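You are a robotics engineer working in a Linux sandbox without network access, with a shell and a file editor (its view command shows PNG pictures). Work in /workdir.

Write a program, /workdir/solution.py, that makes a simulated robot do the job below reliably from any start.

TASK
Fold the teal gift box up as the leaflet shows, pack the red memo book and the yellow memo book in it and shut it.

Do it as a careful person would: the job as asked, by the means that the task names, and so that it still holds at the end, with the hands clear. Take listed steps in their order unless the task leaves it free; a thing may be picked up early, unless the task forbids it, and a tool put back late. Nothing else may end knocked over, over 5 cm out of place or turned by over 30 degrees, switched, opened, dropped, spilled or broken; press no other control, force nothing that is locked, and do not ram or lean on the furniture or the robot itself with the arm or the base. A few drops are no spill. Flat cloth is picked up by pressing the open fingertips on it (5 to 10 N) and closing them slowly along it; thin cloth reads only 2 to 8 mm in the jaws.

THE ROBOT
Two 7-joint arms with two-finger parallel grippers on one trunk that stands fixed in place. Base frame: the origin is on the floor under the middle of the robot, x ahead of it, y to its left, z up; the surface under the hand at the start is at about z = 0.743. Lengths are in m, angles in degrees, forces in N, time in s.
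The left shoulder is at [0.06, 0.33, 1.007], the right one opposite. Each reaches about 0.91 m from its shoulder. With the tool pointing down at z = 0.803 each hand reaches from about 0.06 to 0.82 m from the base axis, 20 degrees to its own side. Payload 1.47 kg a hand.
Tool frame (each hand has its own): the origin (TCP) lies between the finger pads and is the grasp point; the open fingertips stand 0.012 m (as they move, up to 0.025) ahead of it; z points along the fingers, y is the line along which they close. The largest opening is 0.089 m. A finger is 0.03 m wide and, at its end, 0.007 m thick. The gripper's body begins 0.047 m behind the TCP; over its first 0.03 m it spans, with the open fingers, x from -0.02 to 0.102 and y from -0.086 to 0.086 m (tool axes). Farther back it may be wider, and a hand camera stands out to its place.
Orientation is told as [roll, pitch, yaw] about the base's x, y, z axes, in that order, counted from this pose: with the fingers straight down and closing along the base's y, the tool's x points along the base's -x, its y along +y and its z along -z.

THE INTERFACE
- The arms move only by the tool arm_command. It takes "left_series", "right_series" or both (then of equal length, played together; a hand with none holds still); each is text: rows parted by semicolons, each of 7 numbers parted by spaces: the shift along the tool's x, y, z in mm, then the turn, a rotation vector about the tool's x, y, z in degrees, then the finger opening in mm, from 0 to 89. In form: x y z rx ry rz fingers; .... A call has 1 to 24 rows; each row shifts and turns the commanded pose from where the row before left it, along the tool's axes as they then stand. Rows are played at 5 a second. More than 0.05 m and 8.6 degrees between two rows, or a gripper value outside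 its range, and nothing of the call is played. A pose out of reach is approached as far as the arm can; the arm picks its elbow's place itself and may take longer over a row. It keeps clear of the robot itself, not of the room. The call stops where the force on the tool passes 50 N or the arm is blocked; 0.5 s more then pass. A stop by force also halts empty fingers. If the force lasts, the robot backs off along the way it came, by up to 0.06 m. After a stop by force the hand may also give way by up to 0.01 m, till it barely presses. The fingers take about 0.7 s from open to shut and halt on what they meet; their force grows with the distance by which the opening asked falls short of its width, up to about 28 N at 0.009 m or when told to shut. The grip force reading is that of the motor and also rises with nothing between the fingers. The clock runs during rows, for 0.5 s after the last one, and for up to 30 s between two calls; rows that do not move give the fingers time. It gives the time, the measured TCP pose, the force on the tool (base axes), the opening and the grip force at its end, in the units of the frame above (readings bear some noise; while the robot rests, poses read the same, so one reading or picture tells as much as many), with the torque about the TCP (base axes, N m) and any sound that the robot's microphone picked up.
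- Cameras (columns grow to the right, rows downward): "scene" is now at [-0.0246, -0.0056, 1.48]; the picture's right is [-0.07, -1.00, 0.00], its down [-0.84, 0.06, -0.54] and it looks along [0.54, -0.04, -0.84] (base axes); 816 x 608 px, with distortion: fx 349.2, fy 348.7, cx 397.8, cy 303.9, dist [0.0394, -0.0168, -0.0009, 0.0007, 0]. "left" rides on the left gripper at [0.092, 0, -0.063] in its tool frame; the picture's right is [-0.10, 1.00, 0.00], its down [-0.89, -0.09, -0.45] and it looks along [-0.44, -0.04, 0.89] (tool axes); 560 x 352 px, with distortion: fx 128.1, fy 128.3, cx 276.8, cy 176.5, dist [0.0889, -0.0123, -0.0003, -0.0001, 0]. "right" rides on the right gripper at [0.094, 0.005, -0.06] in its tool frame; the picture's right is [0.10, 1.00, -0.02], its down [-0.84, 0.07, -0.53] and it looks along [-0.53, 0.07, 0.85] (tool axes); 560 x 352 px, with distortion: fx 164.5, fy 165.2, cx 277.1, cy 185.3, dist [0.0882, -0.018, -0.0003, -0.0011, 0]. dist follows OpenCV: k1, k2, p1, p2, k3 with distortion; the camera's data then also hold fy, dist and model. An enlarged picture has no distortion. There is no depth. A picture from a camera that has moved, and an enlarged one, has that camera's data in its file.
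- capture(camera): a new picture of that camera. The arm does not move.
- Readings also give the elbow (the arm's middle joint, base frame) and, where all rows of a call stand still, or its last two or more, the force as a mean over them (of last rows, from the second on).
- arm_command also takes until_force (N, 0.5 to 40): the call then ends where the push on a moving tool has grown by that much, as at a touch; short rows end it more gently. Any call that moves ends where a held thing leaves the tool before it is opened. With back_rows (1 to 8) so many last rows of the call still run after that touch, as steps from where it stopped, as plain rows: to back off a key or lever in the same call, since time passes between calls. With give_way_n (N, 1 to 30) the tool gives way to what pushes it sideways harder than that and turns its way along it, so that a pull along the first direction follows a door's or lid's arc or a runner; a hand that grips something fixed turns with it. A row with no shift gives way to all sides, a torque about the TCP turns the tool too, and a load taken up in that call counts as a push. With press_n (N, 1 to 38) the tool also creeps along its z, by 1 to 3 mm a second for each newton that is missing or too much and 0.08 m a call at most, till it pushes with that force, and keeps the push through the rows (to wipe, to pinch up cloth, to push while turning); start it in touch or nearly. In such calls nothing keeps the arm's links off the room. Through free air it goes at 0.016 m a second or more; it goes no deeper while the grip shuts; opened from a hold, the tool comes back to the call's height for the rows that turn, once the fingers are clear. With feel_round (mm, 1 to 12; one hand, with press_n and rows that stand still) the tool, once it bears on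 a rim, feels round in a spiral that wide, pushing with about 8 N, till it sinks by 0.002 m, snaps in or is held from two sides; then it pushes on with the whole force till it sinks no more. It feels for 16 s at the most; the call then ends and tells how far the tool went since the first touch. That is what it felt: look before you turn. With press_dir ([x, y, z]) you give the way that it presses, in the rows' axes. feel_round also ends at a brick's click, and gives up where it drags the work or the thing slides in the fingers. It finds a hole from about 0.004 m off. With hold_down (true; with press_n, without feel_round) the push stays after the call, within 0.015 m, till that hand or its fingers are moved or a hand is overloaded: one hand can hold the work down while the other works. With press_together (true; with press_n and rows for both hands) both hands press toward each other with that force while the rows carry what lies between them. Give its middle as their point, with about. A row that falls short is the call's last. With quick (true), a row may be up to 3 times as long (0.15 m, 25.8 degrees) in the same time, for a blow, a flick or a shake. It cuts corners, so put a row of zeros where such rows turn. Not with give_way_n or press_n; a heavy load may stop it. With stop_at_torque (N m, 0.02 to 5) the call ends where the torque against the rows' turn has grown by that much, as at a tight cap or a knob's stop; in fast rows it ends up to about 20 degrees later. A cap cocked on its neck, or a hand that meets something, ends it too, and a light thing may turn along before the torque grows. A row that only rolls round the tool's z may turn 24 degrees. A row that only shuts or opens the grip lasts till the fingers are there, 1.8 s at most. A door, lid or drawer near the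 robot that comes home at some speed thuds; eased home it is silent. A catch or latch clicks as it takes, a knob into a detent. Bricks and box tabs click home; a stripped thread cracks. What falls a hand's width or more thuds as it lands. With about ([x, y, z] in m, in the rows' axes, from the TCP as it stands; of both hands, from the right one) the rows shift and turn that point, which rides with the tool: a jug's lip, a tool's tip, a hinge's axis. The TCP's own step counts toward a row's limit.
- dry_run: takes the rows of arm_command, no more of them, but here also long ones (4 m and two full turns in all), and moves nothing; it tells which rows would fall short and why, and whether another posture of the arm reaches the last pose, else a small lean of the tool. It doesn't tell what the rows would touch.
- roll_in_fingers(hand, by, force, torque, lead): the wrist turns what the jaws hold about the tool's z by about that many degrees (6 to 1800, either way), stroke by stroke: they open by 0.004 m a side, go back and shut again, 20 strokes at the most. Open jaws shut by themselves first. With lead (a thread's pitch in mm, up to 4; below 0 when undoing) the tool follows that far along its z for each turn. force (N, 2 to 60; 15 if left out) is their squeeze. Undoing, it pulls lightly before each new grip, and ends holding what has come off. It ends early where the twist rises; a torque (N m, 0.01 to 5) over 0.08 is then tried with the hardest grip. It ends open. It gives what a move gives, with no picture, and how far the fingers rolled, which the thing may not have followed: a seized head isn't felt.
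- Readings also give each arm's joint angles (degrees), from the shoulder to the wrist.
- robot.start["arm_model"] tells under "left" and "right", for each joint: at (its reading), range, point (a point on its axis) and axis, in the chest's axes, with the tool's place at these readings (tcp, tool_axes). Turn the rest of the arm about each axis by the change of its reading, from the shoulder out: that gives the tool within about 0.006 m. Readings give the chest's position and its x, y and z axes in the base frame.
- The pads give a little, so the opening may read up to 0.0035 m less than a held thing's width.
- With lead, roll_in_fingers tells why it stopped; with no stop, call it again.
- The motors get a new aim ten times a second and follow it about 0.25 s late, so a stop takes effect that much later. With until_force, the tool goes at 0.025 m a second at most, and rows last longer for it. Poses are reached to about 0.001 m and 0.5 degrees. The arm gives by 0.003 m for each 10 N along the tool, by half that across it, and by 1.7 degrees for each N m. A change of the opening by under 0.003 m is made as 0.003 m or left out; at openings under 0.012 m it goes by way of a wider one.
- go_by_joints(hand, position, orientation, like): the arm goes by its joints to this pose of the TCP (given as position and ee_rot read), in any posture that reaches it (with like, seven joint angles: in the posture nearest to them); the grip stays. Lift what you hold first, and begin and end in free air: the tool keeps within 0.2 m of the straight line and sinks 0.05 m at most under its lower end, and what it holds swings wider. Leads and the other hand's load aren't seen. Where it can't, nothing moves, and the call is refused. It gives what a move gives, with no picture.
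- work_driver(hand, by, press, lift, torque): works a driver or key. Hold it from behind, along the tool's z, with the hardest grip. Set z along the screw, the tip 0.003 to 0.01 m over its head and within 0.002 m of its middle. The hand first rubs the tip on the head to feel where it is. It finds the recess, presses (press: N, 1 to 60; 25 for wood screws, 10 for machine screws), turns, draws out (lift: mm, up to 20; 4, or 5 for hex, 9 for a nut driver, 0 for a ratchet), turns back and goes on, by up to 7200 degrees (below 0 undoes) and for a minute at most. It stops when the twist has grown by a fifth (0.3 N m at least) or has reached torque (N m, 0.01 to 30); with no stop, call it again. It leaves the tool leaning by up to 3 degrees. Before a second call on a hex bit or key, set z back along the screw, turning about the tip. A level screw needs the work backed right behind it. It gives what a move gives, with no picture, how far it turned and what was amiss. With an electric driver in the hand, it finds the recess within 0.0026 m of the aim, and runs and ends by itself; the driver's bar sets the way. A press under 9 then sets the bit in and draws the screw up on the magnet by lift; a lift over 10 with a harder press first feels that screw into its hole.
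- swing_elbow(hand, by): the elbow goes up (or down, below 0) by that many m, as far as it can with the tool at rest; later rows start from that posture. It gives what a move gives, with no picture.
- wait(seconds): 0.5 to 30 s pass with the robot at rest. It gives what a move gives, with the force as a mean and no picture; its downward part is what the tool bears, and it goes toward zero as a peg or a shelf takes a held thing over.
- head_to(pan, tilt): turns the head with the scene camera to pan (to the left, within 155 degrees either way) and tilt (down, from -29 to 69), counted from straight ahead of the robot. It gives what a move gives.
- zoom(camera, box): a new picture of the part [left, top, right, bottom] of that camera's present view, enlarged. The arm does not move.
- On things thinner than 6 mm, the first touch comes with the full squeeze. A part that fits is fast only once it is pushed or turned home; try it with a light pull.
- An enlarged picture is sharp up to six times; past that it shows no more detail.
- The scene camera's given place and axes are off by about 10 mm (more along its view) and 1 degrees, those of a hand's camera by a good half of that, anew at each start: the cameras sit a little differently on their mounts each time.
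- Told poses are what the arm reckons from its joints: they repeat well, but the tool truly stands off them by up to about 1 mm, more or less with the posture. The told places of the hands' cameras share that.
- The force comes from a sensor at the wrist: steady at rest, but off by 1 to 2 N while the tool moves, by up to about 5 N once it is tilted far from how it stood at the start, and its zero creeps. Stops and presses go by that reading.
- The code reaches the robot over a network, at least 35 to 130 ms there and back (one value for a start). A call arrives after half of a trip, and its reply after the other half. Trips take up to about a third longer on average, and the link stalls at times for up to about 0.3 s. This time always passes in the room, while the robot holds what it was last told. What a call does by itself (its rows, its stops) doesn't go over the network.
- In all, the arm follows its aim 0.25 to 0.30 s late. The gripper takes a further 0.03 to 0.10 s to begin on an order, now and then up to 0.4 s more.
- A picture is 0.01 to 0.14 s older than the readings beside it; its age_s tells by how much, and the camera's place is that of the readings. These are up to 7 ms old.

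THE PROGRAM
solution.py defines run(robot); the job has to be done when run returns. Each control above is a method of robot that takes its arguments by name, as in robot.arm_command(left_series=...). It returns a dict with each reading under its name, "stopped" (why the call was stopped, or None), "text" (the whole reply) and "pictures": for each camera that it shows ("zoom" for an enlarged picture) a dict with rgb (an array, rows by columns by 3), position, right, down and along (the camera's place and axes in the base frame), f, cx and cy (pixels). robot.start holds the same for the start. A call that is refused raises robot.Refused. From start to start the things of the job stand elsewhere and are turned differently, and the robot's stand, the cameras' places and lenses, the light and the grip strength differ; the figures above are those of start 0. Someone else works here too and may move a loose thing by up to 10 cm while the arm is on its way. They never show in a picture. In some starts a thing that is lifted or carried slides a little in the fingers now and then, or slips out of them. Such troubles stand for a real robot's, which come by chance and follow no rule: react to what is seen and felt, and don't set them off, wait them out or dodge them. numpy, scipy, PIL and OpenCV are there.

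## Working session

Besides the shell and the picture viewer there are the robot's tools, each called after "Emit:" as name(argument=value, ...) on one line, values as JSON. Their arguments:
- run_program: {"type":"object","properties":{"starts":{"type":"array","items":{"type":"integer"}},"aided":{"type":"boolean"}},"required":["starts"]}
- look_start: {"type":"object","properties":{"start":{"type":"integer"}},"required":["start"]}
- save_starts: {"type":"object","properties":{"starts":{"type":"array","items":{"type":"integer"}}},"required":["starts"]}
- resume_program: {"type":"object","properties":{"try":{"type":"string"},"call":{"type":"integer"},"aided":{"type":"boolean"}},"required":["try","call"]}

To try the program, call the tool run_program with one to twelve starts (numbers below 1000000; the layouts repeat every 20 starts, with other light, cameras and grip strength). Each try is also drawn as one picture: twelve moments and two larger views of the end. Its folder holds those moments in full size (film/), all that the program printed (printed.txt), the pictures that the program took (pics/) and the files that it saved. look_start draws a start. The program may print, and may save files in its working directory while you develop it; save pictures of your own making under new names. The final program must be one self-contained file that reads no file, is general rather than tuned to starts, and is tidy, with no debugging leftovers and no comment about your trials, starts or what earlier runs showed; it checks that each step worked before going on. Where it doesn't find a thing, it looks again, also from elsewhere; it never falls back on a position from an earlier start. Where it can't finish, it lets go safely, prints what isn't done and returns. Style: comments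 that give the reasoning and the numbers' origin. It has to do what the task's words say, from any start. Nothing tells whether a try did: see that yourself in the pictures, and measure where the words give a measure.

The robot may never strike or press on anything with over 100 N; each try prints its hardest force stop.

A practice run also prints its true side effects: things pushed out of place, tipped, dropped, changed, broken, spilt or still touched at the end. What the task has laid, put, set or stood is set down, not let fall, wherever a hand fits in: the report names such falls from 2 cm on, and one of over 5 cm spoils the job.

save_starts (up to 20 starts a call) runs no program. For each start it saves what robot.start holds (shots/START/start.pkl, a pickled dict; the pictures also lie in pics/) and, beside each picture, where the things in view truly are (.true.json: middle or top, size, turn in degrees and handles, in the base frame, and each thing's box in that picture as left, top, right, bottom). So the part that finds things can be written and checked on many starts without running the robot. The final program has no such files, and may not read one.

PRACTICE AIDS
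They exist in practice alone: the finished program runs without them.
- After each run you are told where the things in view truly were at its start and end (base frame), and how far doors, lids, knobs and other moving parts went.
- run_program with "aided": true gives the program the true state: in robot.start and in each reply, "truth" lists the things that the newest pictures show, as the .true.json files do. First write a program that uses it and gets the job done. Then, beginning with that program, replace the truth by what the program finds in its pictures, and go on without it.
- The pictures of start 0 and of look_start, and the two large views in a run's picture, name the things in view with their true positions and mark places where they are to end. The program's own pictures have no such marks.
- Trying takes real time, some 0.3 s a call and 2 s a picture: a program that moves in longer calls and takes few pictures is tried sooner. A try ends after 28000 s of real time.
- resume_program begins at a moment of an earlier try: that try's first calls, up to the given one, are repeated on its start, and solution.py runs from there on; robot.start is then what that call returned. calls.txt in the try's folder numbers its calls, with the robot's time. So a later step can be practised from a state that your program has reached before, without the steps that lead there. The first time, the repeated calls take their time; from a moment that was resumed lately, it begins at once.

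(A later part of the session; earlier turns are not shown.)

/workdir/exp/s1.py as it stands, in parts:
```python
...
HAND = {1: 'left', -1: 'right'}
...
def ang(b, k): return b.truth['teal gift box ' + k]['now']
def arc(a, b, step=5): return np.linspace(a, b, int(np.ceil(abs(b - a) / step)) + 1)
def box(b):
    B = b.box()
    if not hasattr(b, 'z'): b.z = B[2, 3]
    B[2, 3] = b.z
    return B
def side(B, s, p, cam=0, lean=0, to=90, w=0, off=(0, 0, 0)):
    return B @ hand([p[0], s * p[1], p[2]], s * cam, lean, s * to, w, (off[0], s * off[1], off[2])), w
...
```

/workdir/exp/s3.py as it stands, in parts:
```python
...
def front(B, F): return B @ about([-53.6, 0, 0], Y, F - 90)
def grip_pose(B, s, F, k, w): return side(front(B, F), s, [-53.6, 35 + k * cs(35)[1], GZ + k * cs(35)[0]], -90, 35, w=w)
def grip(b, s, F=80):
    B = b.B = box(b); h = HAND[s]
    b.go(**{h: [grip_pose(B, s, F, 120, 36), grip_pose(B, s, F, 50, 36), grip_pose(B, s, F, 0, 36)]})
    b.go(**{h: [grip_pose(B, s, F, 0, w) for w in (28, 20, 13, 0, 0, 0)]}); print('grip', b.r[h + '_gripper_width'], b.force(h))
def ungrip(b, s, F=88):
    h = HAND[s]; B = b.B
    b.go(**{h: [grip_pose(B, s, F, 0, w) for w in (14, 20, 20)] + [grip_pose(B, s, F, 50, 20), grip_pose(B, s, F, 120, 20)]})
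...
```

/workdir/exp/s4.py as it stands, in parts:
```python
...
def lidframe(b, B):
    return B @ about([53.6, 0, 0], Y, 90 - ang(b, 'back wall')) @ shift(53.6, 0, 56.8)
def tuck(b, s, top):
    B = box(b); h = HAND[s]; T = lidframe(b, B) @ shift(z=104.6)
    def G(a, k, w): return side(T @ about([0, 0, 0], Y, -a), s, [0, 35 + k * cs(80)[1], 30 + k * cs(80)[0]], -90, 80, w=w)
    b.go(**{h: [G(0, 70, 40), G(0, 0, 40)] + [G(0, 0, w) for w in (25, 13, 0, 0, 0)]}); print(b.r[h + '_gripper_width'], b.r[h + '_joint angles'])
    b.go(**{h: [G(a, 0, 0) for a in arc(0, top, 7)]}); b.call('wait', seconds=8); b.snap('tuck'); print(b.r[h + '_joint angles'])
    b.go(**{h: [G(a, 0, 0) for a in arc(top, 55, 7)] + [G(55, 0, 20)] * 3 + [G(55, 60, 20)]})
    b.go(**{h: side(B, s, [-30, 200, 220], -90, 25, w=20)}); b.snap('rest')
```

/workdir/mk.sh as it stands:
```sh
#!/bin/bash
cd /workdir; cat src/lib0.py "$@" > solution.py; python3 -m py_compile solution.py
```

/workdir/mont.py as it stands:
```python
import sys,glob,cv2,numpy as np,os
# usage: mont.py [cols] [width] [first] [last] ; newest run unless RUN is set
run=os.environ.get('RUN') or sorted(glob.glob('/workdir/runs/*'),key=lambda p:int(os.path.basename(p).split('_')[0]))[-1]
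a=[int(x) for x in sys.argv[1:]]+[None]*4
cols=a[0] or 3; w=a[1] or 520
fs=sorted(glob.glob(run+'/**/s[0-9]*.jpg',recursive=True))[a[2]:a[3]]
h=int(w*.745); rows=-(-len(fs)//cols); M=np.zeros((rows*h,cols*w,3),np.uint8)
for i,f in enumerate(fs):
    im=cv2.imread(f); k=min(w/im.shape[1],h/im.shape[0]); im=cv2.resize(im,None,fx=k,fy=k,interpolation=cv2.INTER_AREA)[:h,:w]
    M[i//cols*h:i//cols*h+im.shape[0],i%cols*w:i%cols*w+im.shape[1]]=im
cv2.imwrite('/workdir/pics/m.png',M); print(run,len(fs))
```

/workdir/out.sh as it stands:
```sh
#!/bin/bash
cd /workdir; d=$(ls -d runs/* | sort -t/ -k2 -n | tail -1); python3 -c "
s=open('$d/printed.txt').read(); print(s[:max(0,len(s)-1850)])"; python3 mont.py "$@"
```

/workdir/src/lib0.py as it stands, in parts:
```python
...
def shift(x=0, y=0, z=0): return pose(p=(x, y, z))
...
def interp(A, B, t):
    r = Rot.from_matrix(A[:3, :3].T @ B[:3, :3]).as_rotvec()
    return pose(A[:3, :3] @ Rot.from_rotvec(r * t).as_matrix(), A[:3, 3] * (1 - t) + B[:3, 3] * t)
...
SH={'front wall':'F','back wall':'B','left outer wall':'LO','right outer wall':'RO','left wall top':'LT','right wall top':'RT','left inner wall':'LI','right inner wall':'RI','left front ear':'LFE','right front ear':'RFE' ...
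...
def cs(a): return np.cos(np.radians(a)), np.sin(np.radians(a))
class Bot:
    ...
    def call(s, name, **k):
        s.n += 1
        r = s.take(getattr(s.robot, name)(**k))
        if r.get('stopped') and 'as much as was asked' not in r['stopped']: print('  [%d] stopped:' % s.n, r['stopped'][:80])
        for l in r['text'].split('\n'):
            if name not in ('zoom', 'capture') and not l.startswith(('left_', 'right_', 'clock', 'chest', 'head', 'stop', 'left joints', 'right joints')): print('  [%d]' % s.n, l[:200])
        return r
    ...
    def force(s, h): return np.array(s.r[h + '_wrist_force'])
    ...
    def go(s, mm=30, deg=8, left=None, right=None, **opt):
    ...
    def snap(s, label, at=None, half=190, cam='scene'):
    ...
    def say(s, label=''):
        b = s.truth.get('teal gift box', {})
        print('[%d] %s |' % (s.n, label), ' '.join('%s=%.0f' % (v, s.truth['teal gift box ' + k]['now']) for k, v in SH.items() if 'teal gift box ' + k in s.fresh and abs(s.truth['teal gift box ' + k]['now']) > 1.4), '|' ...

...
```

View /workdir/pics/m.png

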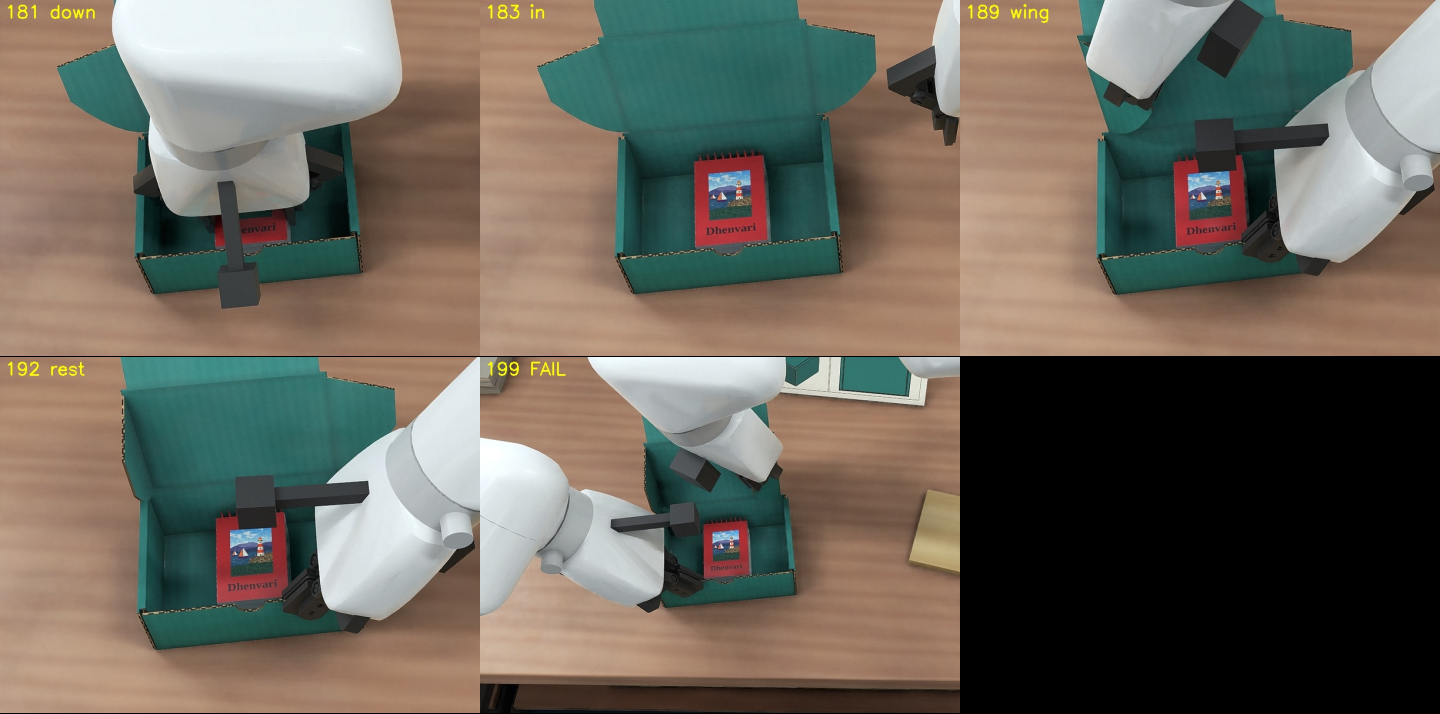

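```bash
cd /workdir
sed -i 's/GZ + k \* cs(35)\[0\]\], -90, 35/GZ + k * cs(35)[0]], GC, 35/; 1i GC = -90' exp/s3.py
cat >> exp/s4.py <<'E'
def wing(b, s, top):
    B = box(b); h = HAND[s]
    def E(a, r=35):
        c, n = cs(a); yaw = np.interp(a, [60, 150], [0, 20]); u0 = np.interp(a, [60, 110, 150], [47, 62, 68])
        return side(B, s, [u0 - r * n + 16 * np.clip(3 * c, -1, 1), 72.5 + r * c + 3, 112], yaw, 52, 90 + yaw)
    out = lambda u, z=130: side(B, s, [u, 160, z], 0, 52)
    b.go(**{h: [out(30), out(100), side(B, s, [100, 110, 112], 0, 52)]})
    b.go(**{h: [E(a) for a in arc(0, top, 8)]}, mm=7); b.call('wait', seconds=8); b.snap('wing')
    b.go(**{h: [E(a) for a in arc(top, 70, 20)] + [out(20, 115)]}); b.snap('rest')
def shut(b, s):
    B = box(b); h, o = HAND[s], HAND[-s]; H = np.array([57, 56.7]); D = lambda a: np.array([-cs(a)[1], cs(a)[0]])
    def W(a):
        u, z = H + 80 * D(a) + D(a - 90); return side(B, s, [u, 30, z + 3.6], 0, 52, off=(-15, 0, 0))
    def K(a, t):
        u, z = H + 104.6 * D(a) + 38 * D(a + t) + D(a + t - 90); return side(B, -s, [u, 25, z + 3.6], 0, 52, off=(15, 0, 0))
    b.go(**{h: [side(B, s, [100, 160, 140], 0, 52), W(-20)]}); b.go(**{h: [W(a) for a in arc(-10, 44, 4)]}, mm=8); b.snap('44')
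    b.go(**{o: [grip_pose(b.B, -s, 88, 0, w) for w in (14, 14)] + [grip_pose(b.B, -s, 88, 40, 14), side(B, -s, [-90, 110, 95], GC, 35, w=14), side(B, -s, [-110, 130, 150], 0, 52)]}); b.snap('off')
    b.go(**{o: K(44, 45)}); b.go(**{o: [K(44, t) for t in arc(45, 95, 6)]}, mm=8); b.snap('95')
    b.go(**{h: [W(a) for a in arc(44, 61, 2)], o: [K(a, np.interp(a, [44, 56], [95, 106])) for a in arc(44, 61, 2)]}); b.snap('61')
    b.go(**{h: [W(a) for a in arc(61, 69, 2)]}); b.snap('69')
    b.go(**{o: side(B, -s, [-110, 130, 100], 0, 52)})
    b.go(**{h: [W(a) for a in arc(69, 94, 2)]}); b.call('wait', seconds=10); b.snap('shut')
    b.go(**{h: [W(60), side(B, s, [0, 200, 150], 0, 52)]}); b.snap('free'); b.call('wait', seconds=30); b.say('30')
E
cat > exp/r.py <<'E'
N0 = 183
GZ = 45; GC = 90
def main(b):
    b.call('capture', camera='scene'); b.B = B = box(b); b.truth.setdefault('teal gift box back wall', {'now': 86}); b.truth.setdefault('teal gift box lid', {'now': 1})
    for k in list(SH):
        if SH[k] not in ('F', 'B', 'LID', 'LW', 'RW', 'TK'): del SH[k]
    grip(b, 1, 88); tuck(b, -1, 125); wing(b, -1, 150); ungrip(b, 1); b.go(left=side(b.B, 1, [-50, 220, 150], 90, 35))
    grip(b, -1, 88); wing(b, 1, 150); shut(b, 1)
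E
./mk.sh exp/s1.py exp/s2.py exp/s3.py exp/s4.py exp/r.py
```

```text
(no output)
```

Emit:
resume_program(try="059_start12", call=183, aided=true)

```text
start 12: the program ran to its end; ended at 436 s after 8 calls; force stops 0; side effects: gift box front is still touched; gift box flap is still touched; picture: runs/060_start12/film.png
truly, at the start (base frame, m): teal gift box middle [0.437, 0.099, 0.736], turned -86.0 degrees; red memo book middle [0.435, -0.299, 0.753], turned -137.0 degrees; teal gift box inside top [0.441, 0.099, 0.737], turned -86.0 degrees; yellow memo book middle [0.467, -0.211, 0.753], turned -166.0 degrees; stock board middle [0.452, -0.254, 0.74], turned -19.0 degrees; teal gift box left outer wall middle [0.428, 0.208, 0.736], turned to -0.0 degrees (shut 90.0, open 0.0); teal gift box left wall top middle [0.426, 0.239, 0.736], turned to 0.0 degrees (shut 90.0, open 0.0); teal gift box left back ear middle [0.509, 0.206, 0.736], turned to 0.0 degrees (shut 90.0, open 0.0); teal gift box left front ear middle [0.349, 0.194, 0.736], turned to -0.0 degrees (shut 90.0, open 0.0); teal gift box back wall middle [0.518, 0.105, 0.736], turned to -0.0 degrees (shut 90.0, open 0.0); teal gift box front wall middle [0.355, 0.093, 0.736], turned to 0.0 degrees (shut 90.0, open 0.0); teal gift box left inner wall middle [0.424, 0.269, 0.736], turned to 0.0 degrees (shut 90.0, open 0.0); teal gift box left lid wing middle [0.594, 0.204, 0.736], turned to 0.0 degrees (shut 90.0, open 0.0); teal gift box right outer wall middle [0.445, -0.01, 0.736], turned to -0.0 degrees (shut 90.0, open 0.0); teal gift box lid middle [0.599, 0.111, 0.736], turned to -0.0 degrees (shut 90.0, open 0.0); teal gift box right back ear middle [0.524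, 0.003, 0.736], turned to 0.0 degrees (shut 90.0, open 0.0)
truly, at the end (base frame, m): teal gift box middle [0.45, 0.102, 0.736], turned -87.0 degrees; red memo book middle [0.458, 0.103, 0.761], turned -87.0 degrees; teal gift box inside top [0.454, 0.103, 0.737], turned -87.0 degrees; yellow memo book middle [0.456, 0.103, 0.745], turned -87.0 degrees; teal gift box tuck flap middle [0.485, 0.105, 0.898], turned to 90.1 degrees (shut 90.0, open 0.0); teal gift box front wall middle [0.396, 0.099, 0.764], turned to 87.6 degrees (shut 90.0, open 0.0); teal gift box left wall top middle [0.446, 0.181, 0.793], turned to 85.1 degrees (shut 90.0, open 0.0); teal gift box right lid wing middle [0.515, 0.013, 0.847], turned to 0.6 degrees (shut 90.0, open 0.0); teal gift box left inner wall middle [0.446, 0.178, 0.766], turned to 94.1 degrees (shut 90.0, open 0.0); teal gift box left outer wall middle [0.446, 0.183, 0.765], turned to 89.5 degrees (shut 90.0, open 0.0); teal gift box lid middle [0.51, 0.106, 0.845], turned to 4.5 degrees (shut 90.0, open 0.0); teal gift box left back ear middle [0.479, 0.183, 0.765], turned to 89.4 degrees (shut 90.0, open 0.0); teal gift box right wall top middle [0.455, 0.024, 0.794], turned to 87.4 degrees (shut 90.0, open 0.0); teal gift box back wall middle [0.506, 0.106, 0.765], turned to 84.7 degrees (shut 90.0, open 0.0); teal gift box left lid wing middle [0.504, 0.2, 0.847], turned to 1.4 degrees (shut 90.0, open 0.0); teal gift box right back ear middle [0.488, 0.026, 0.765], turned to 89.4 degrees (shut 90.0, open 0.0)
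truly, parts that move: teal gift box left outer wall turns from 90 (shut) to 0 (open) degrees: -0 at the start, -0 to 89.5 on the way, 89.5 at the end; teal gift box left wall top turns from 90 (shut) to 0 (open) degrees: 0 at the start, 0 to 85.1 on the way, 85.1 at the end; teal gift box left back ear turns from 90 (shut) to 0 (open) degrees: 0 at the start, 0 to 89.4 on the way, 89.4 at the end; teal gift box left front ear turns from 90 (shut) to 0 (open) degrees: -0 at the start, -0 to 89.5 on the way, 89.4 at the end; teal gift box back wall turns from 90 (shut) to 0 (open) degrees: -0 at the start, -0 to 86.1 on the way, 84.7 at the end; teal gift box front wall turns from 90 (shut) to 0 (open) degrees: 0 at the start, 0 to 88.1 on the way, 87.6 at the end; teal gift box left inner wall turns from 90 (shut) to 0 (open) degrees: 0 at the start, 0 to 94.2 on the way, 94.1 at the end; teal gift box left lid wing turns from 90 (shut) to 0 (open) degrees: 0 at the start, 0 to 1.4 on the way, 1.4 at the end
grip 0.0019 [0.4 1.4 0.8]
0.0019 [132.1, -99.9, -95.0, 119.9, -39.3, 24.1, -59.8]
  [189] stopped: stopped in row 16 (right hand): the arm was blocked (forearm on something outsid
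  [189] the right forearm leant on something, up to 20 N
[191] FAIL | F=88 B=85 LID=4 TK=90 | 450 102 736 -87.0 0 L 0 1 1 R -0 -0 0
HALT stopped in row 16 (right hand): the arm was blocked (forearm on something outside); the commanded pose is now the measured one
```

```bash
cd /workdir && ./out.sh 4 380
```

```text
/workdir/runs/060_start12 1
```

View /workdir/pics/m.png

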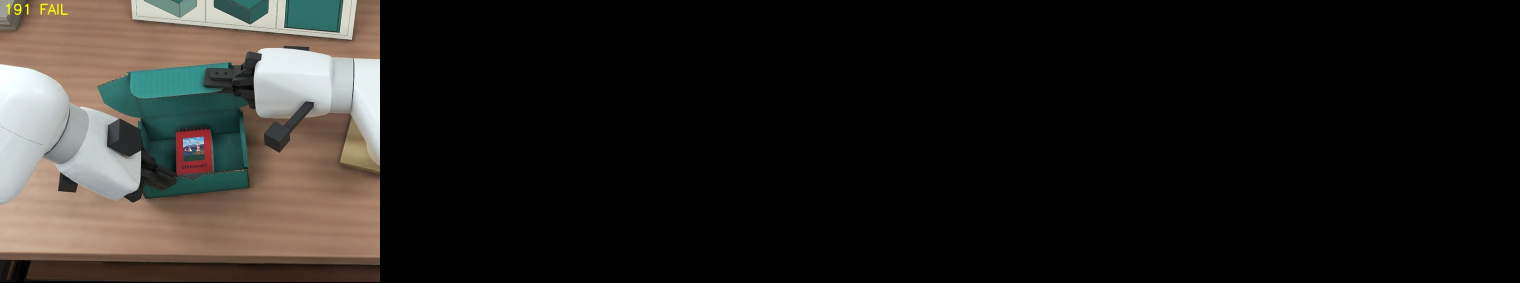

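```bash
cd /workdir
cat >> exp/s4.py <<'E'
def lid_pose(b, s, k, w): return side(b.Ld, s, [0, 60 + k * cs(48)[1], 66 + k * cs(48)[0]], -90, 48, w=w)
def lid_grip(b, s):
    b.Ld = lidframe(b, box(b)); h = HAND[s]
    b.go(**{h: [lid_pose(b, s, 120, 40), lid_pose(b, s, 0, 40)] + [lid_pose(b, s, 0, w) for w in (25, 13, 0, 0, 0)]}); print(b.r[h + '_gripper_width'])
def lid_free(b, s): b.go(**{HAND[s]: [lid_pose(b, s, 0, 20)] * 3 + [lid_pose(b, s, 100, 20)]})
def tuck(b, s, top):
    h = HAND[s]; T = b.Ld @ shift(z=104.6)
    def F(a):
        c, n = cs(a); d = 15 * abs(c) + 4 * abs(n)
        return side(T, s, [-40 * n + d * c, 30, 40 * c + d * n], 0, 52)
    b.go(**{h: [side(T, s, [-40, 160, 50], 0, 52), side(T, s, [40, 160, 50], 0, 52), side(T, s, [40, 30, 40], 0, 52)]})
    b.go(**{h: [F(a) for a in arc(0, top, 7)]}, mm=8); b.call('wait', seconds=8); b.snap('tuck'); print(b.r[h + '_joint angles'])
    b.go(**{h: [F(a) for a in arc(top, 55, 15)] + [side(T, s, [-40, 160, 50], 0, 52)]}); b.snap('rest')
E
sed -i 's/grip(b, 1, 88); tuck(b, -1, 125); wing(b, -1, 150); ungrip(b, 1); .*/lid_grip(b, 1); tuck(b, -1, 125); wing(b, -1, 150)/; s/grip(b, -1, 88); wing/grip(b, -1, 88); lid_free(b, 1); wing/' exp/r.py
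./mk.sh exp/s1.py exp/s2.py exp/s3.py exp/s4.py exp/r.py
```

```text
(no output)
```

Emit:
resume_program(try="059_start12", call=183, aided=true)

```text
start 12: the program ran to its end; ended at 565 s after 46 calls; force stops 0; side effects: none; picture: runs/061_start12/film.png
truly, at the start (base frame, m): teal gift box middle [0.437, 0.099, 0.736], turned -86.0 degrees; red memo book middle [0.435, -0.299, 0.753], turned -137.0 degrees; teal gift box inside top [0.441, 0.099, 0.737], turned -86.0 degrees; yellow memo book middle [0.467, -0.211, 0.753], turned -166.0 degrees; stock board middle [0.452, -0.254, 0.74], turned -19.0 degrees; teal gift box left outer wall middle [0.428, 0.208, 0.736], turned to -0.0 degrees (shut 90.0, open 0.0); teal gift box left wall top middle [0.426, 0.239, 0.736], turned to 0.0 degrees (shut 90.0, open 0.0); teal gift box left back ear middle [0.509, 0.206, 0.736], turned to 0.0 degrees (shut 90.0, open 0.0); teal gift box left front ear middle [0.349, 0.194, 0.736], turned to -0.0 degrees (shut 90.0, open 0.0); teal gift box back wall middle [0.518, 0.105, 0.736], turned to -0.0 degrees (shut 90.0, open 0.0); teal gift box front wall middle [0.355, 0.093, 0.736], turned to 0.0 degrees (shut 90.0, open 0.0); teal gift box left inner wall middle [0.424, 0.269, 0.736], turned to 0.0 degrees (shut 90.0, open 0.0); teal gift box left lid wing middle [0.594, 0.204, 0.736], turned to 0.0 degrees (shut 90.0, open 0.0); teal gift box right outer wall middle [0.445, -0.01, 0.736], turned to -0.0 degrees (shut 90.0, open 0.0); teal gift box lid middle [0.599, 0.111, 0.736], turned to -0.0 degrees (shut 90.0, open 0.0); teal gift box right back ear middle [0.524, 0.003, 0.736], turned to 0.0 degrees (shut 90.0, open 0.0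)
truly, at the end (base frame, m): teal gift box middle [0.4, 0.08, 0.736], turned -43.0 degrees; red memo book middle [0.402, 0.081, 0.761], turned -40.0 degrees; teal gift box inside top [0.402, 0.083, 0.737], turned -43.0 degrees; yellow memo book middle [0.402, 0.081, 0.745], turned -41.0 degrees; teal gift box front wall middle [0.363, 0.042, 0.764], turned to 91.3 degrees (shut 90.0, open 0.0); teal gift box right front ear middle [0.437, 0.005, 0.762], turned to 89.5 degrees (shut 90.0, open 0.0); teal gift box right wall top middle [0.457, 0.026, 0.793], turned to 90.6 degrees (shut 90.0, open 0.0); teal gift box right inner wall middle [0.455, 0.028, 0.765], turned to 88.7 degrees (shut 90.0, open 0.0); teal gift box right lid wing middle [0.473, 0.044, 0.843], turned to 72.8 degrees (shut 90.0, open 0.0); teal gift box right outer wall middle [0.459, 0.025, 0.765], turned to 89.5 degrees (shut 90.0, open 0.0); teal gift box tuck flap middle [0.407, 0.088, 0.899], turned to 75.1 degrees (shut 90.0, open 0.0); teal gift box lid middle [0.43, 0.113, 0.845], turned to 7.3 degrees (shut 90.0, open 0.0); teal gift box right back ear middle [0.477, 0.048, 0.762], turned to 89.5 degrees (shut 90.0, open 0.0); teal gift box left front ear middle [0.322, 0.113, 0.762], turned to 89.5 degrees (shut 90.0, open 0.0); teal gift box left wall top middle [0.342, 0.134, 0.793], turned to 85.4 degrees (shut 90.0, open 0.0); teal gift box left lid wing middle [0.36, 0.149, 0.843], turned to 80.6 degrees (shut 90.0, open 0.0)
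truly, parts that move: teal gift box left outer wall turns from 90 (shut) to 0 (open) degrees: -0 at the start, -0 to 89.6 on the way, 89.6 at the end; teal gift box left wall top turns from 90 (shut) to 0 (open) degrees: 0 at the start, 0 to 85.4 on the way, 85.4 at the end; teal gift box left back ear turns from 90 (shut) to 0 (open) degrees: 0 at the start, 0 to 89.5 on the way, 89.5 at the end; teal gift box left front ear turns from 90 (shut) to 0 (open) degrees: -0 at the start, -0 to 89.5 on the way, 89.5 at the end; teal gift box back wall turns from 90 (shut) to 0 (open) degrees: -0 at the start, -0 to 91.4 on the way, 91.3 at the end; teal gift box front wall turns from 90 (shut) to 0 (open) degrees: 0 at the start, 0 to 91.3 on the way, 91.3 at the end; teal gift box left inner wall turns from 90 (shut) to 0 (open) degrees: 0 at the start, 0 to 94.2 on the way, 93.8 at the end; teal gift box left lid wing turns from 90 (shut) to 0 (open) degrees: 0 at the start, -0.3 to 137.2 on the way, 80.6 at the end
0.0019
[191] tuck | B=85 LID=2 TK=128 | 448 101 736 -87.0 0 L 1 2 1 R -1 0 2
[137.5, -65.8, -99.9, 124.1, -33.7, 24.2, 44.3]
[193] rest | F=88 B=85 TK=76 | 448 101 736 -87.0 0 L 1 2 1 R -0 0 0
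[198] wing | B=84 LID=2 RW=152 TK=76 | 448 101 736 -87.0 0 L 1 2 1 R -1 -1 -0
[200] rest | B=85 RW=90 TK=76 | 449 101 736 -87.0 0 L 1 2 1 R 0 -0 0
grip 0.0019 [0.5 0.  0.4]
[208] wing | F=87 LID=-5 LW=137 TK=76 | 450 101 736 -87.0 0 L -0 3 1 R 1 -1 0
[210] rest | F=88 B=84 LW=81 RW=90 | 449 101 736 -87.0 0 L 1 2 1 R 0 -0 0
  [212] left off by 23.1 mm 2.8 deg [20.8  9.5 17. ]
[213] 44 | F=88 B=91 LID=9 LW=81 RW=84 TK=75 | 435 106 737 -80.0 1 L 21 10 17 R -14 -8 5
  [214] heard: click, click
[215] off | B=91 LID=6 LW=81 RW=73 TK=75 | 414 91 736 -50.0 0 L 0 2 1 R -1 0 0
[218] 95 | F=91 B=91 LID=6 LW=81 RW=73 TK=75 | 414 91 736 -50.0 0 L 0 2 1 R -0 -0 0
[220] 61 | F=91 B=91 LID=7 LW=81 RW=73 TK=75 | 408 88 736 -47.0 0 L 1 2 1 R 0 0 0
[222] 69 | F=91 B=91 LID=7 LW=81 RW=73 TK=75 | 405 86 736 -45.0 0 L 1 2 1 R 0 -0 0
[226] shut | F=91 B=91 LID=7 LW=81 RW=73 TK=75 | 400 80 736 -43.0 0 L 0 2 1 R -0 0 0
[228] free | F=91 LID=7 LW=81 RW=73 TK=75 | 400 80 736 -43.0 0 L 0 2 1 R 0 0 0
[229] 30 | F=91 LID=7 LW=81 RW=73 TK=75 | 400 80 736 -43.0 0 L 1 2 1 R 0 0 0
```

```bash
cd /workdir && ./out.sh 4 380
```

```text
/workdir/runs/061_start12 13
```

View /workdir/pics/m.png

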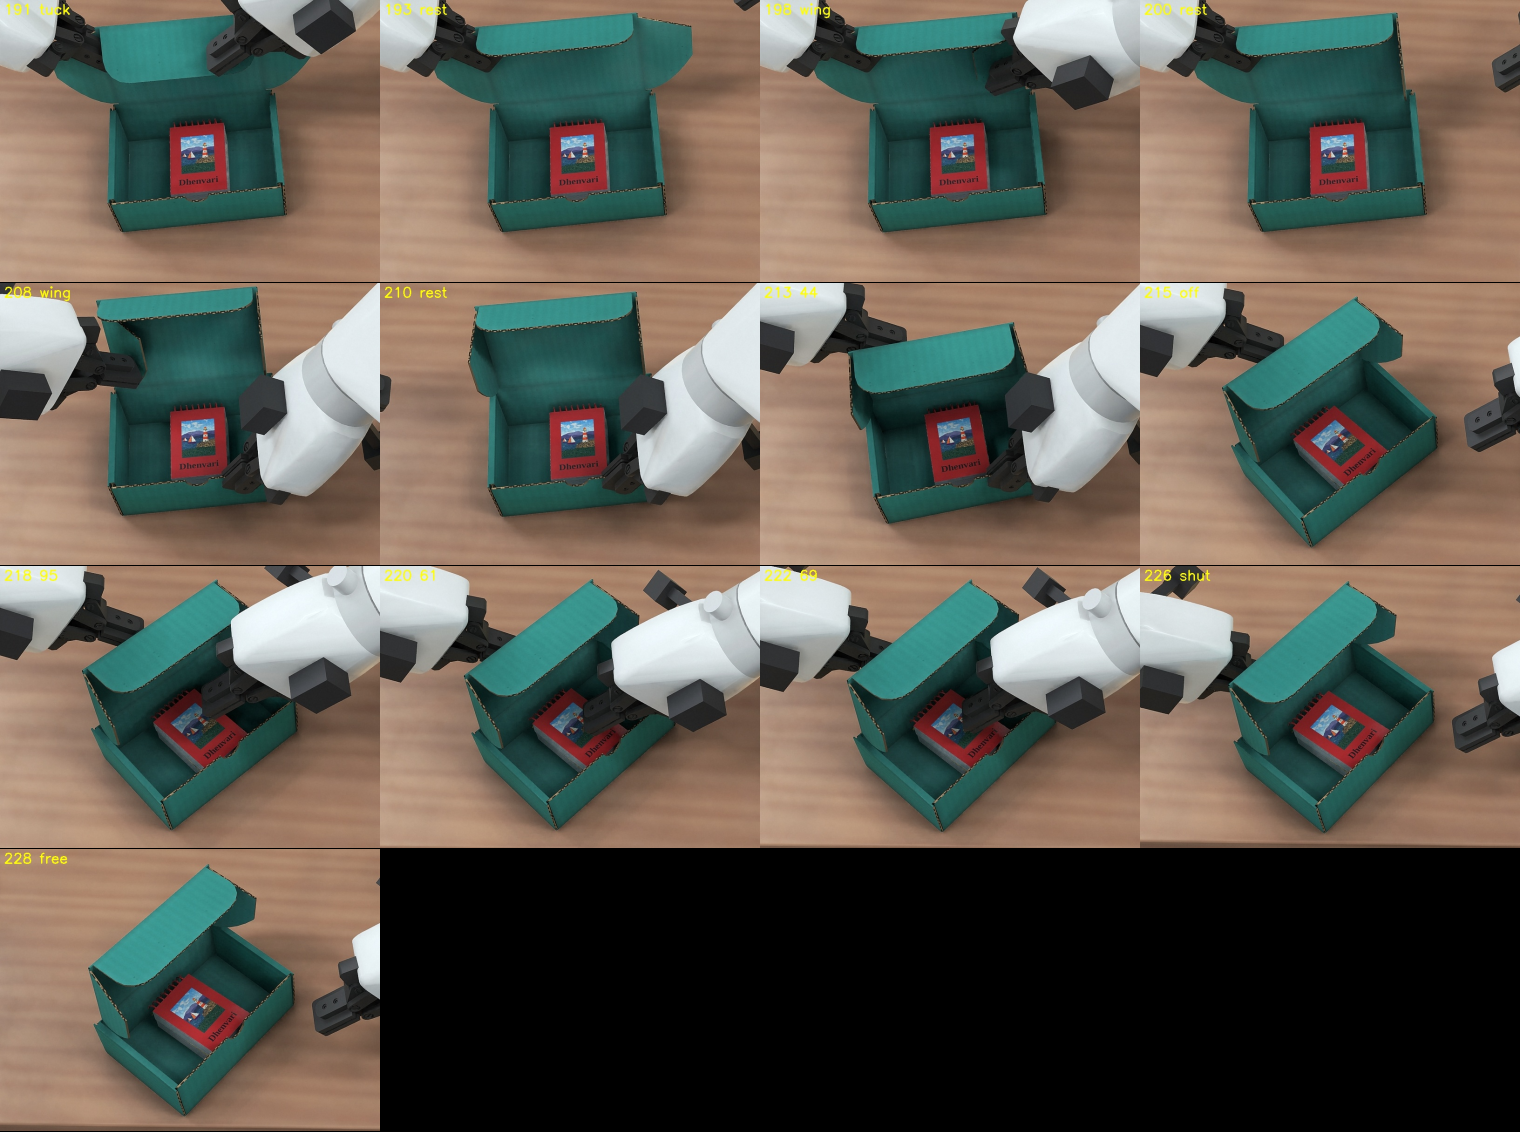

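```bash
cd /workdir
cat > exp/r.py <<'E'
N0 = 146
def main(b):
    b.call('capture', camera='scene'); b.B = B = box(b)
    def rep(l): print(b.n, l, ' '.join('%s=%.1f' % (v, ang(b, k)) for k, v in SH.items() if v in ('F', 'B', 'LT', 'LI', 'RT', 'RI') and 'teal gift box ' + k in b.fresh))
    b.go(right=side(B, -1, [0, 200, 200], 0, 52))
    grip(b, 1, 88); b.snap('g', B @ [0, 0, 30, 1], 110)
    for F in (90, 92, 94, 88, 84, 88): b.go(left=grip_pose(B, 1, F, 0, 0)); rep(F)
    W = lambda u, v: side(B, -1, [u, v, 115], 0, 52)
    b.go(right=[W(20, 190), W(150, 190), W(150, 100)]); b.go(right=W(63, 100), mm=8); rep('prop')
    for F in (90, 92, 94, 88): b.go(left=grip_pose(B, 1, F, 0, 0)); rep(F)
    b.go(right=[W(100, 100), W(100, 190), W(30, 210)]); rep('free')
    I = lambda v, z, lean=15: side(B, -1, [0, v, z], -90, lean, off=(15, 0, 0))
    b.go(right=[I(150, 100), I(65, 70, -5)]); b.go(right=I(65, 48, -5), mm=3); rep('ridge'); print(b.force('right'))
    b.go(right=I(65, 90, -5)); rep('off')
E
./mk.sh exp/s1.py exp/s2.py exp/s3.py exp/s4.py exp/r.py
```

```text
(no output)
```

Emit:
resume_program(try="058_start12", call=146, aided=true)

```text
start 12: the program ran to its end; ended at 388 s after 22 calls; force stops 0; side effects: gift box front is still touched; picture: runs/062_start12/film.png
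truly, at the start (base frame, m): teal gift box middle [0.437, 0.099, 0.736], turned -86.0 degrees; red memo book middle [0.435, -0.299, 0.753], turned -137.0 degrees; teal gift box inside top [0.441, 0.099, 0.737], turned -86.0 degrees; yellow memo book middle [0.467, -0.211, 0.753], turned -166.0 degrees; stock board middle [0.452, -0.254, 0.74], turned -19.0 degrees; teal gift box left outer wall middle [0.428, 0.208, 0.736], turned to -0.0 degrees (shut 90.0, open 0.0); teal gift box left wall top middle [0.426, 0.239, 0.736], turned to 0.0 degrees (shut 90.0, open 0.0); teal gift box left back ear middle [0.509, 0.206, 0.736], turned to 0.0 degrees (shut 90.0, open 0.0); teal gift box left front ear middle [0.349, 0.194, 0.736], turned to -0.0 degrees (shut 90.0, open 0.0); teal gift box back wall middle [0.518, 0.105, 0.736], turned to -0.0 degrees (shut 90.0, open 0.0); teal gift box front wall middle [0.355, 0.093, 0.736], turned to 0.0 degrees (shut 90.0, open 0.0); teal gift box left inner wall middle [0.424, 0.269, 0.736], turned to 0.0 degrees (shut 90.0, open 0.0); teal gift box left lid wing middle [0.594, 0.204, 0.736], turned to 0.0 degrees (shut 90.0, open 0.0); teal gift box right outer wall middle [0.445, -0.01, 0.736], turned to -0.0 degrees (shut 90.0, open 0.0); teal gift box lid middle [0.599, 0.111, 0.736], turned to -0.0 degrees (shut 90.0, open 0.0); teal gift box right back ear middle [0.524, 0.003, 0.736], turned to 0.0 degrees (shut 90.0, open 0.0)
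truly, at the end (base frame, m): teal gift box middle [0.451, 0.102, 0.736], turned -87.0 degrees; red memo book middle [0.435, -0.299, 0.753], turned -137.0 degrees; teal gift box inside top [0.455, 0.102, 0.737], turned -87.0 degrees; yellow memo book middle [0.467, -0.211, 0.753], turned -166.0 degrees; teal gift box left front ear middle [0.415, 0.179, 0.764], turned to 89.5 degrees (shut 90.0, open 0.0); teal gift box front wall middle [0.396, 0.099, 0.764], turned to 87.6 degrees (shut 90.0, open 0.0); teal gift box right wall top middle [0.455, 0.023, 0.793], turned to 89.1 degrees (shut 90.0, open 0.0); teal gift box left wall top middle [0.447, 0.181, 0.793], turned to 85.3 degrees (shut 90.0, open 0.0); teal gift box left inner wall middle [0.447, 0.178, 0.766], turned to 94.0 degrees (shut 90.0, open 0.0); teal gift box right lid wing middle [0.517, 0.011, 0.847], turned to -0.4 degrees (shut 90.0, open 0.0); teal gift box left outer wall middle [0.447, 0.183, 0.765], turned to 89.5 degrees (shut 90.0, open 0.0); teal gift box right inner wall middle [0.454, 0.026, 0.765], turned to 90.2 degrees (shut 90.0, open 0.0); teal gift box right outer wall middle [0.455, 0.021, 0.765], turned to 89.5 degrees (shut 90.0, open 0.0); teal gift box right front ear middle [0.423, 0.022, 0.764], turned to 89.4 degrees (shut 90.0, open 0.0); teal gift box right back ear middle [0.486, 0.025, 0.764], turned to 89.4 degrees (shut 90.0, open 0.0); teal gift box left back ear middle [0.478, 0.182, 0.764], turned to 89.4 degrees (shut 90.0, open 0.0)
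truly, parts that move: teal gift box left outer wall turns from 90 (shut) to 0 (open) degrees: -0 at the start, -0 to 89.6 on the way, 89.5 at the end; teal gift box left wall top turns from 90 (shut) to 0 (open) degrees: 0 at the start, 0 to 85.3 on the way, 85.3 at the end; teal gift box left back ear turns from 90 (shut) to 0 (open) degrees: 0 at the start, 0 to 89.5 on the way, 89.4 at the end; teal gift box left front ear turns from 90 (shut) to 0 (open) degrees: -0 at the start, -0 to 89.5 on the way, 89.5 at the end; teal gift box back wall turns from 90 (shut) to 0 (open) degrees: -0 at the start, -0 to 91.3 on the way, 91.3 at the end; teal gift box front wall turns from 90 (shut) to 0 (open) degrees: 0 at the start, 0 to 91.4 on the way, 87.6 at the end; teal gift box left inner wall turns from 90 (shut) to 0 (open) degrees: 0 at the start, 0 to 94.2 on the way, 94 at the end; teal gift box left lid wing turns from 90 (shut) to 0 (open) degrees: 0 at the start, 0 to 1.4 on the way, 1.4 at the end
grip 0.0019 [0.4 0.5 3. ]
[152] g | F=88 B=86 LO=90 LT=85 RT=87 LI=94 RI=92 LFE=90 RFE=89 LBE=89 | 451 102 736 -87.0 0 L 0 0 3 R 0 -0 0
153 90 F=89.7 B=86.0 LT=85.1 RT=86.9 LI=94.1 RI=92.4
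154 92 F=91.3 B=86.0 LT=85.1 RT=87.0 LI=94.1 RI=92.3
155 94 F=91.4 B=86.0 LT=85.1 RT=87.0 LI=94.1 RI=92.3
156 88 F=91.3 B=86.0 LT=85.1 RT=87.0 LI=94.1 RI=92.2
157 84 F=91.2 B=85.9 LT=85.1 RT=87.1 LI=94.1 RI=92.2
158 88 F=91.1 B=85.9 LT=85.1 RT=87.1 LI=94.1 RI=92.1
160 prop F=90.5 B=90.3 LT=85.2 RT=87.4 LI=94.1
161 90 F=91.3 B=91.3 LT=85.2 RT=87.4 LI=94.0
162 92 F=91.3 B=91.3 LT=85.2 RT=87.4 LI=94.0
163 94 F=91.4 B=91.3 LT=85.2 RT=87.4 LI=94.0
164 88 F=90.6 B=91.3 LT=85.2 RT=87.4 LI=94.0
165 free F=87.6 B=91.3 LT=85.2 LI=94.0 RI=91.8
  [167] heard: click, click
167 ridge F=87.5 LT=85.3 RT=89.1 LI=94.0 RI=90.2
[-3.  -5.5 17.7]
168 off F=87.6 LT=85.3 RT=89.1 LI=94.0 RI=90.2
```

```bash
cd /workdir
cat > exp/r.py <<'E'
N0 = 210
GZ = 45; GC = 90
def main(b):
    b.call('capture', camera='scene'); b.B = B = box(b)
    for k in list(SH):
        if SH[k] not in ('F', 'B', 'LID', 'LW', 'RW', 'TK'): del SH[k]
    s = 1
    P = lambda u, v: side(B, s, [u, v, 110], 20, 52, 110)
    b.go(left=[P(25, 100), P(28, 60), P(40, 45), P(55, 42)], mm=8); b.call('wait', seconds=8); b.snap('more')
    b.go(left=[P(25, 60), P(20, 100), P(20, 160)]); b.snap('rest')
    shut(b, 1)
E
./mk.sh exp/s1.py exp/s2.py exp/s3.py exp/s4.py exp/r.py
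```

```text
(no output)
```

Emit:
resume_program(try="061_start12", call=210, aided=true)

```text
start 12: the program ran to its end; ended at 579 s after 26 calls; force stops 0; side effects: none; picture: runs/063_start12/film.png
truly, at the start (base frame, m): teal gift box middle [0.437, 0.099, 0.736], turned -86.0 degrees; red memo book middle [0.435, -0.299, 0.753], turned -137.0 degrees; teal gift box inside top [0.441, 0.099, 0.737], turned -86.0 degrees; yellow memo book middle [0.467, -0.211, 0.753], turned -166.0 degrees; stock board middle [0.452, -0.254, 0.74], turned -19.0 degrees; teal gift box left outer wall middle [0.428, 0.208, 0.736], turned to -0.0 degrees (shut 90.0, open 0.0); teal gift box left wall top middle [0.426, 0.239, 0.736], turned to 0.0 degrees (shut 90.0, open 0.0); teal gift box left back ear middle [0.509, 0.206, 0.736], turned to 0.0 degrees (shut 90.0, open 0.0); teal gift box left front ear middle [0.349, 0.194, 0.736], turned to -0.0 degrees (shut 90.0, open 0.0); teal gift box back wall middle [0.518, 0.105, 0.736], turned to -0.0 degrees (shut 90.0, open 0.0); teal gift box front wall middle [0.355, 0.093, 0.736], turned to 0.0 degrees (shut 90.0, open 0.0); teal gift box left inner wall middle [0.424, 0.269, 0.736], turned to 0.0 degrees (shut 90.0, open 0.0); teal gift box left lid wing middle [0.594, 0.204, 0.736], turned to 0.0 degrees (shut 90.0, open 0.0); teal gift box right outer wall middle [0.445, -0.01, 0.736], turned to -0.0 degrees (shut 90.0, open 0.0); teal gift box lid middle [0.599, 0.111, 0.736], turned to -0.0 degrees (shut 90.0, open 0.0); teal gift box right back ear middle [0.524, 0.003, 0.736], turned to 0.0 degrees (shut 90.0, open 0.0)
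truly, at the end (base frame, m): teal gift box middle [0.396, 0.081, 0.736], turned -47.0 degrees; red memo book middle [0.399, 0.082, 0.761], turned -48.0 degrees; teal gift box inside top [0.399, 0.084, 0.737], turned -47.0 degrees; yellow memo book middle [0.398, 0.082, 0.745], turned -49.0 degrees; teal gift box front wall middle [0.357, 0.045, 0.764], turned to 91.3 degrees (shut 90.0, open 0.0); teal gift box right front ear middle [0.427, 0.003, 0.762], turned to 89.5 degrees (shut 90.0, open 0.0); teal gift box right wall top middle [0.449, 0.023, 0.793], turned to 92.0 degrees (shut 90.0, open 0.0); teal gift box right lid wing middle [0.467, 0.039, 0.843], turned to 72.8 degrees (shut 90.0, open 0.0); teal gift box right inner wall middle [0.447, 0.025, 0.765], turned to 87.3 degrees (shut 90.0, open 0.0); teal gift box right outer wall middle [0.451, 0.022, 0.765], turned to 89.5 degrees (shut 90.0, open 0.0); teal gift box tuck flap middle [0.403, 0.088, 0.899], turned to 75.3 degrees (shut 90.0, open 0.0); teal gift box right back ear middle [0.471, 0.043, 0.762], turned to 89.5 degrees (shut 90.0, open 0.0); teal gift box lid middle [0.428, 0.111, 0.845], turned to 7.6 degrees (shut 90.0, open 0.0); teal gift box left front ear middle [0.321, 0.119, 0.762], turned to 89.5 degrees (shut 90.0, open 0.0); teal gift box left lid wing middle [0.366, 0.147, 0.843], turned to 99.9 degrees (shut 90.0, open 0.0); teal gift box left wall top middle [0.342, 0.139, 0.793], turned to 85.4 degrees (shut 90.0, open 0.0)
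truly, parts that move: teal gift box left outer wall turns from 90 (shut) to 0 (open) degrees: -0 at the start, -0 to 89.6 on the way, 89.6 at the end; teal gift box left wall top turns from 90 (shut) to 0 (open) degrees: 0 at the start, 0 to 85.4 on the way, 85.4 at the end; teal gift box left back ear turns from 90 (shut) to 0 (open) degrees: 0 at the start, 0 to 89.5 on the way, 89.5 at the end; teal gift box left front ear turns from 90 (shut) to 0 (open) degrees: -0 at the start, -0 to 89.5 on the way, 89.5 at the end; teal gift box back wall turns from 90 (shut) to 0 (open) degrees: -0 at the start, -0 to 91.4 on the way, 91.3 at the end; teal gift box front wall turns from 90 (shut) to 0 (open) degrees: 0 at the start, 0 to 91.3 on the way, 91.3 at the end; teal gift box left inner wall turns from 90 (shut) to 0 (open) degrees: 0 at the start, 0 to 94.2 on the way, 93.8 at the end; teal gift box left lid wing turns from 90 (shut) to 0 (open) degrees: 0 at the start, -0.3 to 168.1 on the way, 99.9 at the end
[215] more | F=87 LID=-9 LW=168 TK=75 | 450 100 736 -87.0 0 L -1 4 1 R 1 -1 1
[217] rest | F=87 B=84 LW=100 RW=90 | 449 101 736 -87.0 0 L 0 3 1 R -0 -0 0
  [219] left off by 21.8 mm 2.3 deg [20.2 10.2 16. ]
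[220] 44 | F=88 B=91 LID=9 LW=100 RW=84 TK=74 | 435 107 737 -80.0 1 L 20 10 16 R -14 -8 5
  [221] heard: click, click
[222] off | B=91 LID=7 LW=100 RW=73 TK=74 | 417 96 736 -59.0 0 L 1 2 1 R -0 0 -0
[225] 95 | F=91 B=91 LID=7 LW=100 RW=73 TK=74 | 417 96 736 -59.0 0 L 0 2 1 R 0 -0 0
[227] 61 | F=91 B=91 LID=11 LW=100 RW=73 TK=76 | 409 92 736 -54.0 0 L 1 3 2 R -0 -0 0
[229] 69 | F=91 B=91 LID=9 LW=100 RW=73 TK=75 | 403 88 736 -49.0 0 L 1 2 1 R 0 -0 0
[233] shut | B=91 LID=8 LW=100 RW=73 TK=75 | 396 81 736 -47.0 0 L 0 2 1 R 0 -0 0
[235] free | F=91 LID=8 LW=100 RW=73 TK=75 | 396 81 736 -47.0 0 L 1 2 1 R 0 -0 0
[236] 30 | F=91 LID=8 LW=100 RW=73 TK=75 | 396 81 736 -47.0 0 L 1 2 1 R 0 -0 0
```

```bash
cd /workdir && ./out.sh 4 380
```

```text
/workdir/runs/063_start12 9
```

View /workdir/pics/m.png

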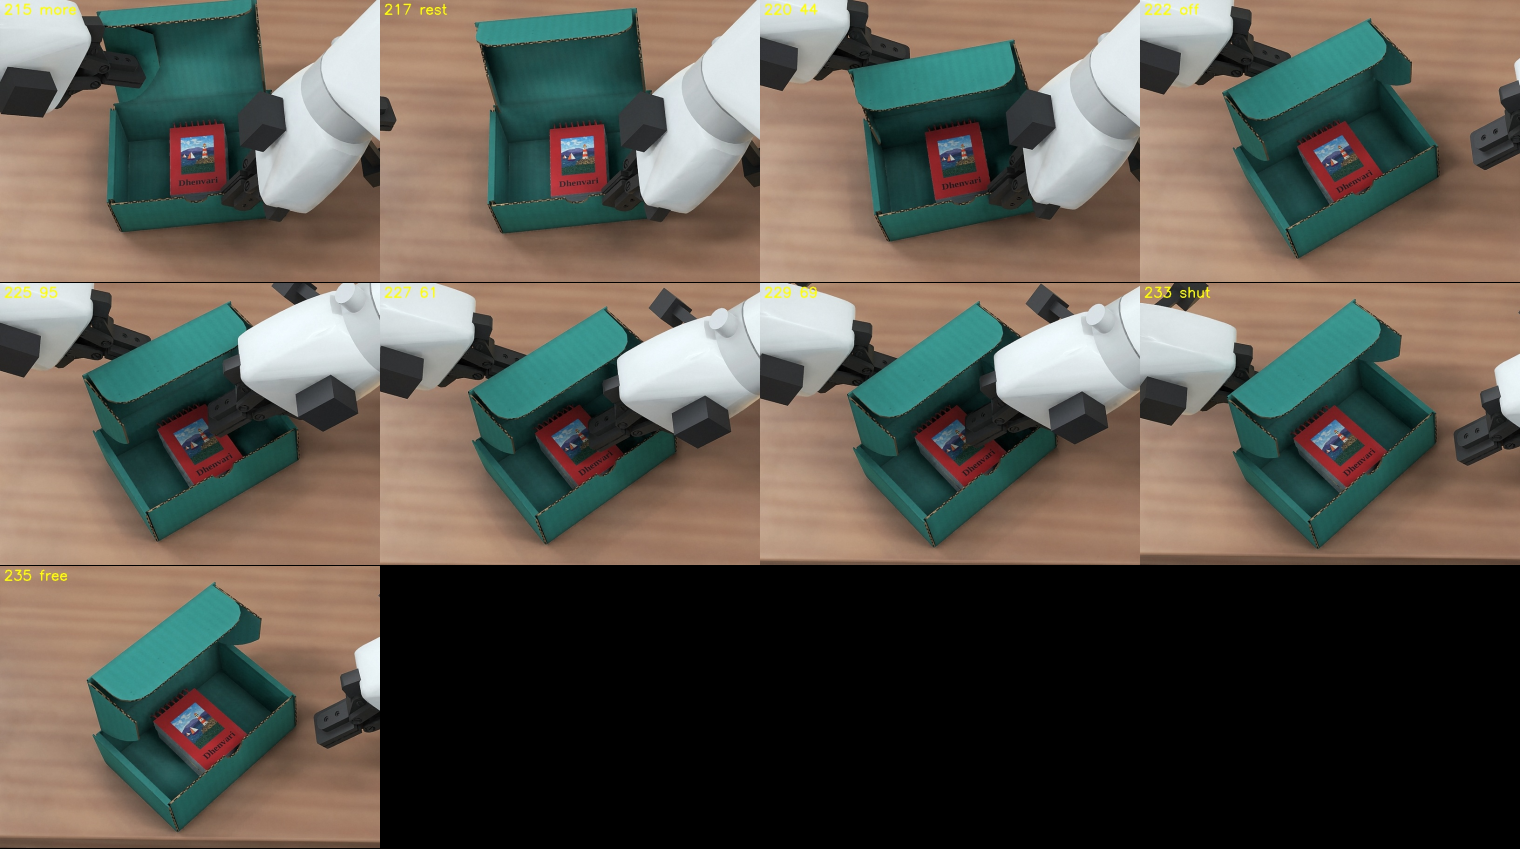

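```bash
cd /workdir && python3 - <<'E'
s=open('exp/s4.py').read()
s=s.replace("""    b.go(**{h: [E(a) for a in arc(0, top, 8)]}, mm=7); b.call('wait', seconds=8); b.snap('wing')
    b.go(**{h: [E(a) for a in arc(top, 70, 20)] + [out(20, 115)]}); b.snap('rest')""","""    P = lambda u, v: side(B, s, [u, v, 112], 20, 52, 110)
    b.go(**{h: [E(a) for a in arc(0, 140, 8)] + [P(top, 42)]}, mm=7); b.call('wait', seconds=8); b.say('wing')
    b.go(**{h: [E(a) for a in arc(130, 70, 20)] + [out(20, 115)]}); b.snap('rest')""")
s=s.replace("b.snap('44')","b.snap('44')\n    if abs(b.force(h)[0]) > 8: return")
open('exp/s4.py','w').write(s)
E
cat > exp/r.py <<'E'
N0 = 183
GZ = 45; GC = 90
def main(b):
    b.call('capture', camera='scene'); b.B = B = box(b); b.truth.setdefault('teal gift box back wall', {'now': 86}); b.truth.setdefault('teal gift box lid', {'now': 1})
    for k in list(SH):
        if SH[k] not in ('F', 'B', 'LID', 'LW', 'RW', 'TK'): del SH[k]
    lid_grip(b, 1); tuck(b, -1, 110); wing(b, -1, 45)
    grip(b, -1, 88); lid_free(b, 1); wing(b, 1, 55); shut(b, 1)
E
./mk.sh exp/s1.py exp/s2.py exp/s3.py exp/s4.py exp/r.py
```

```text
(no output)
```

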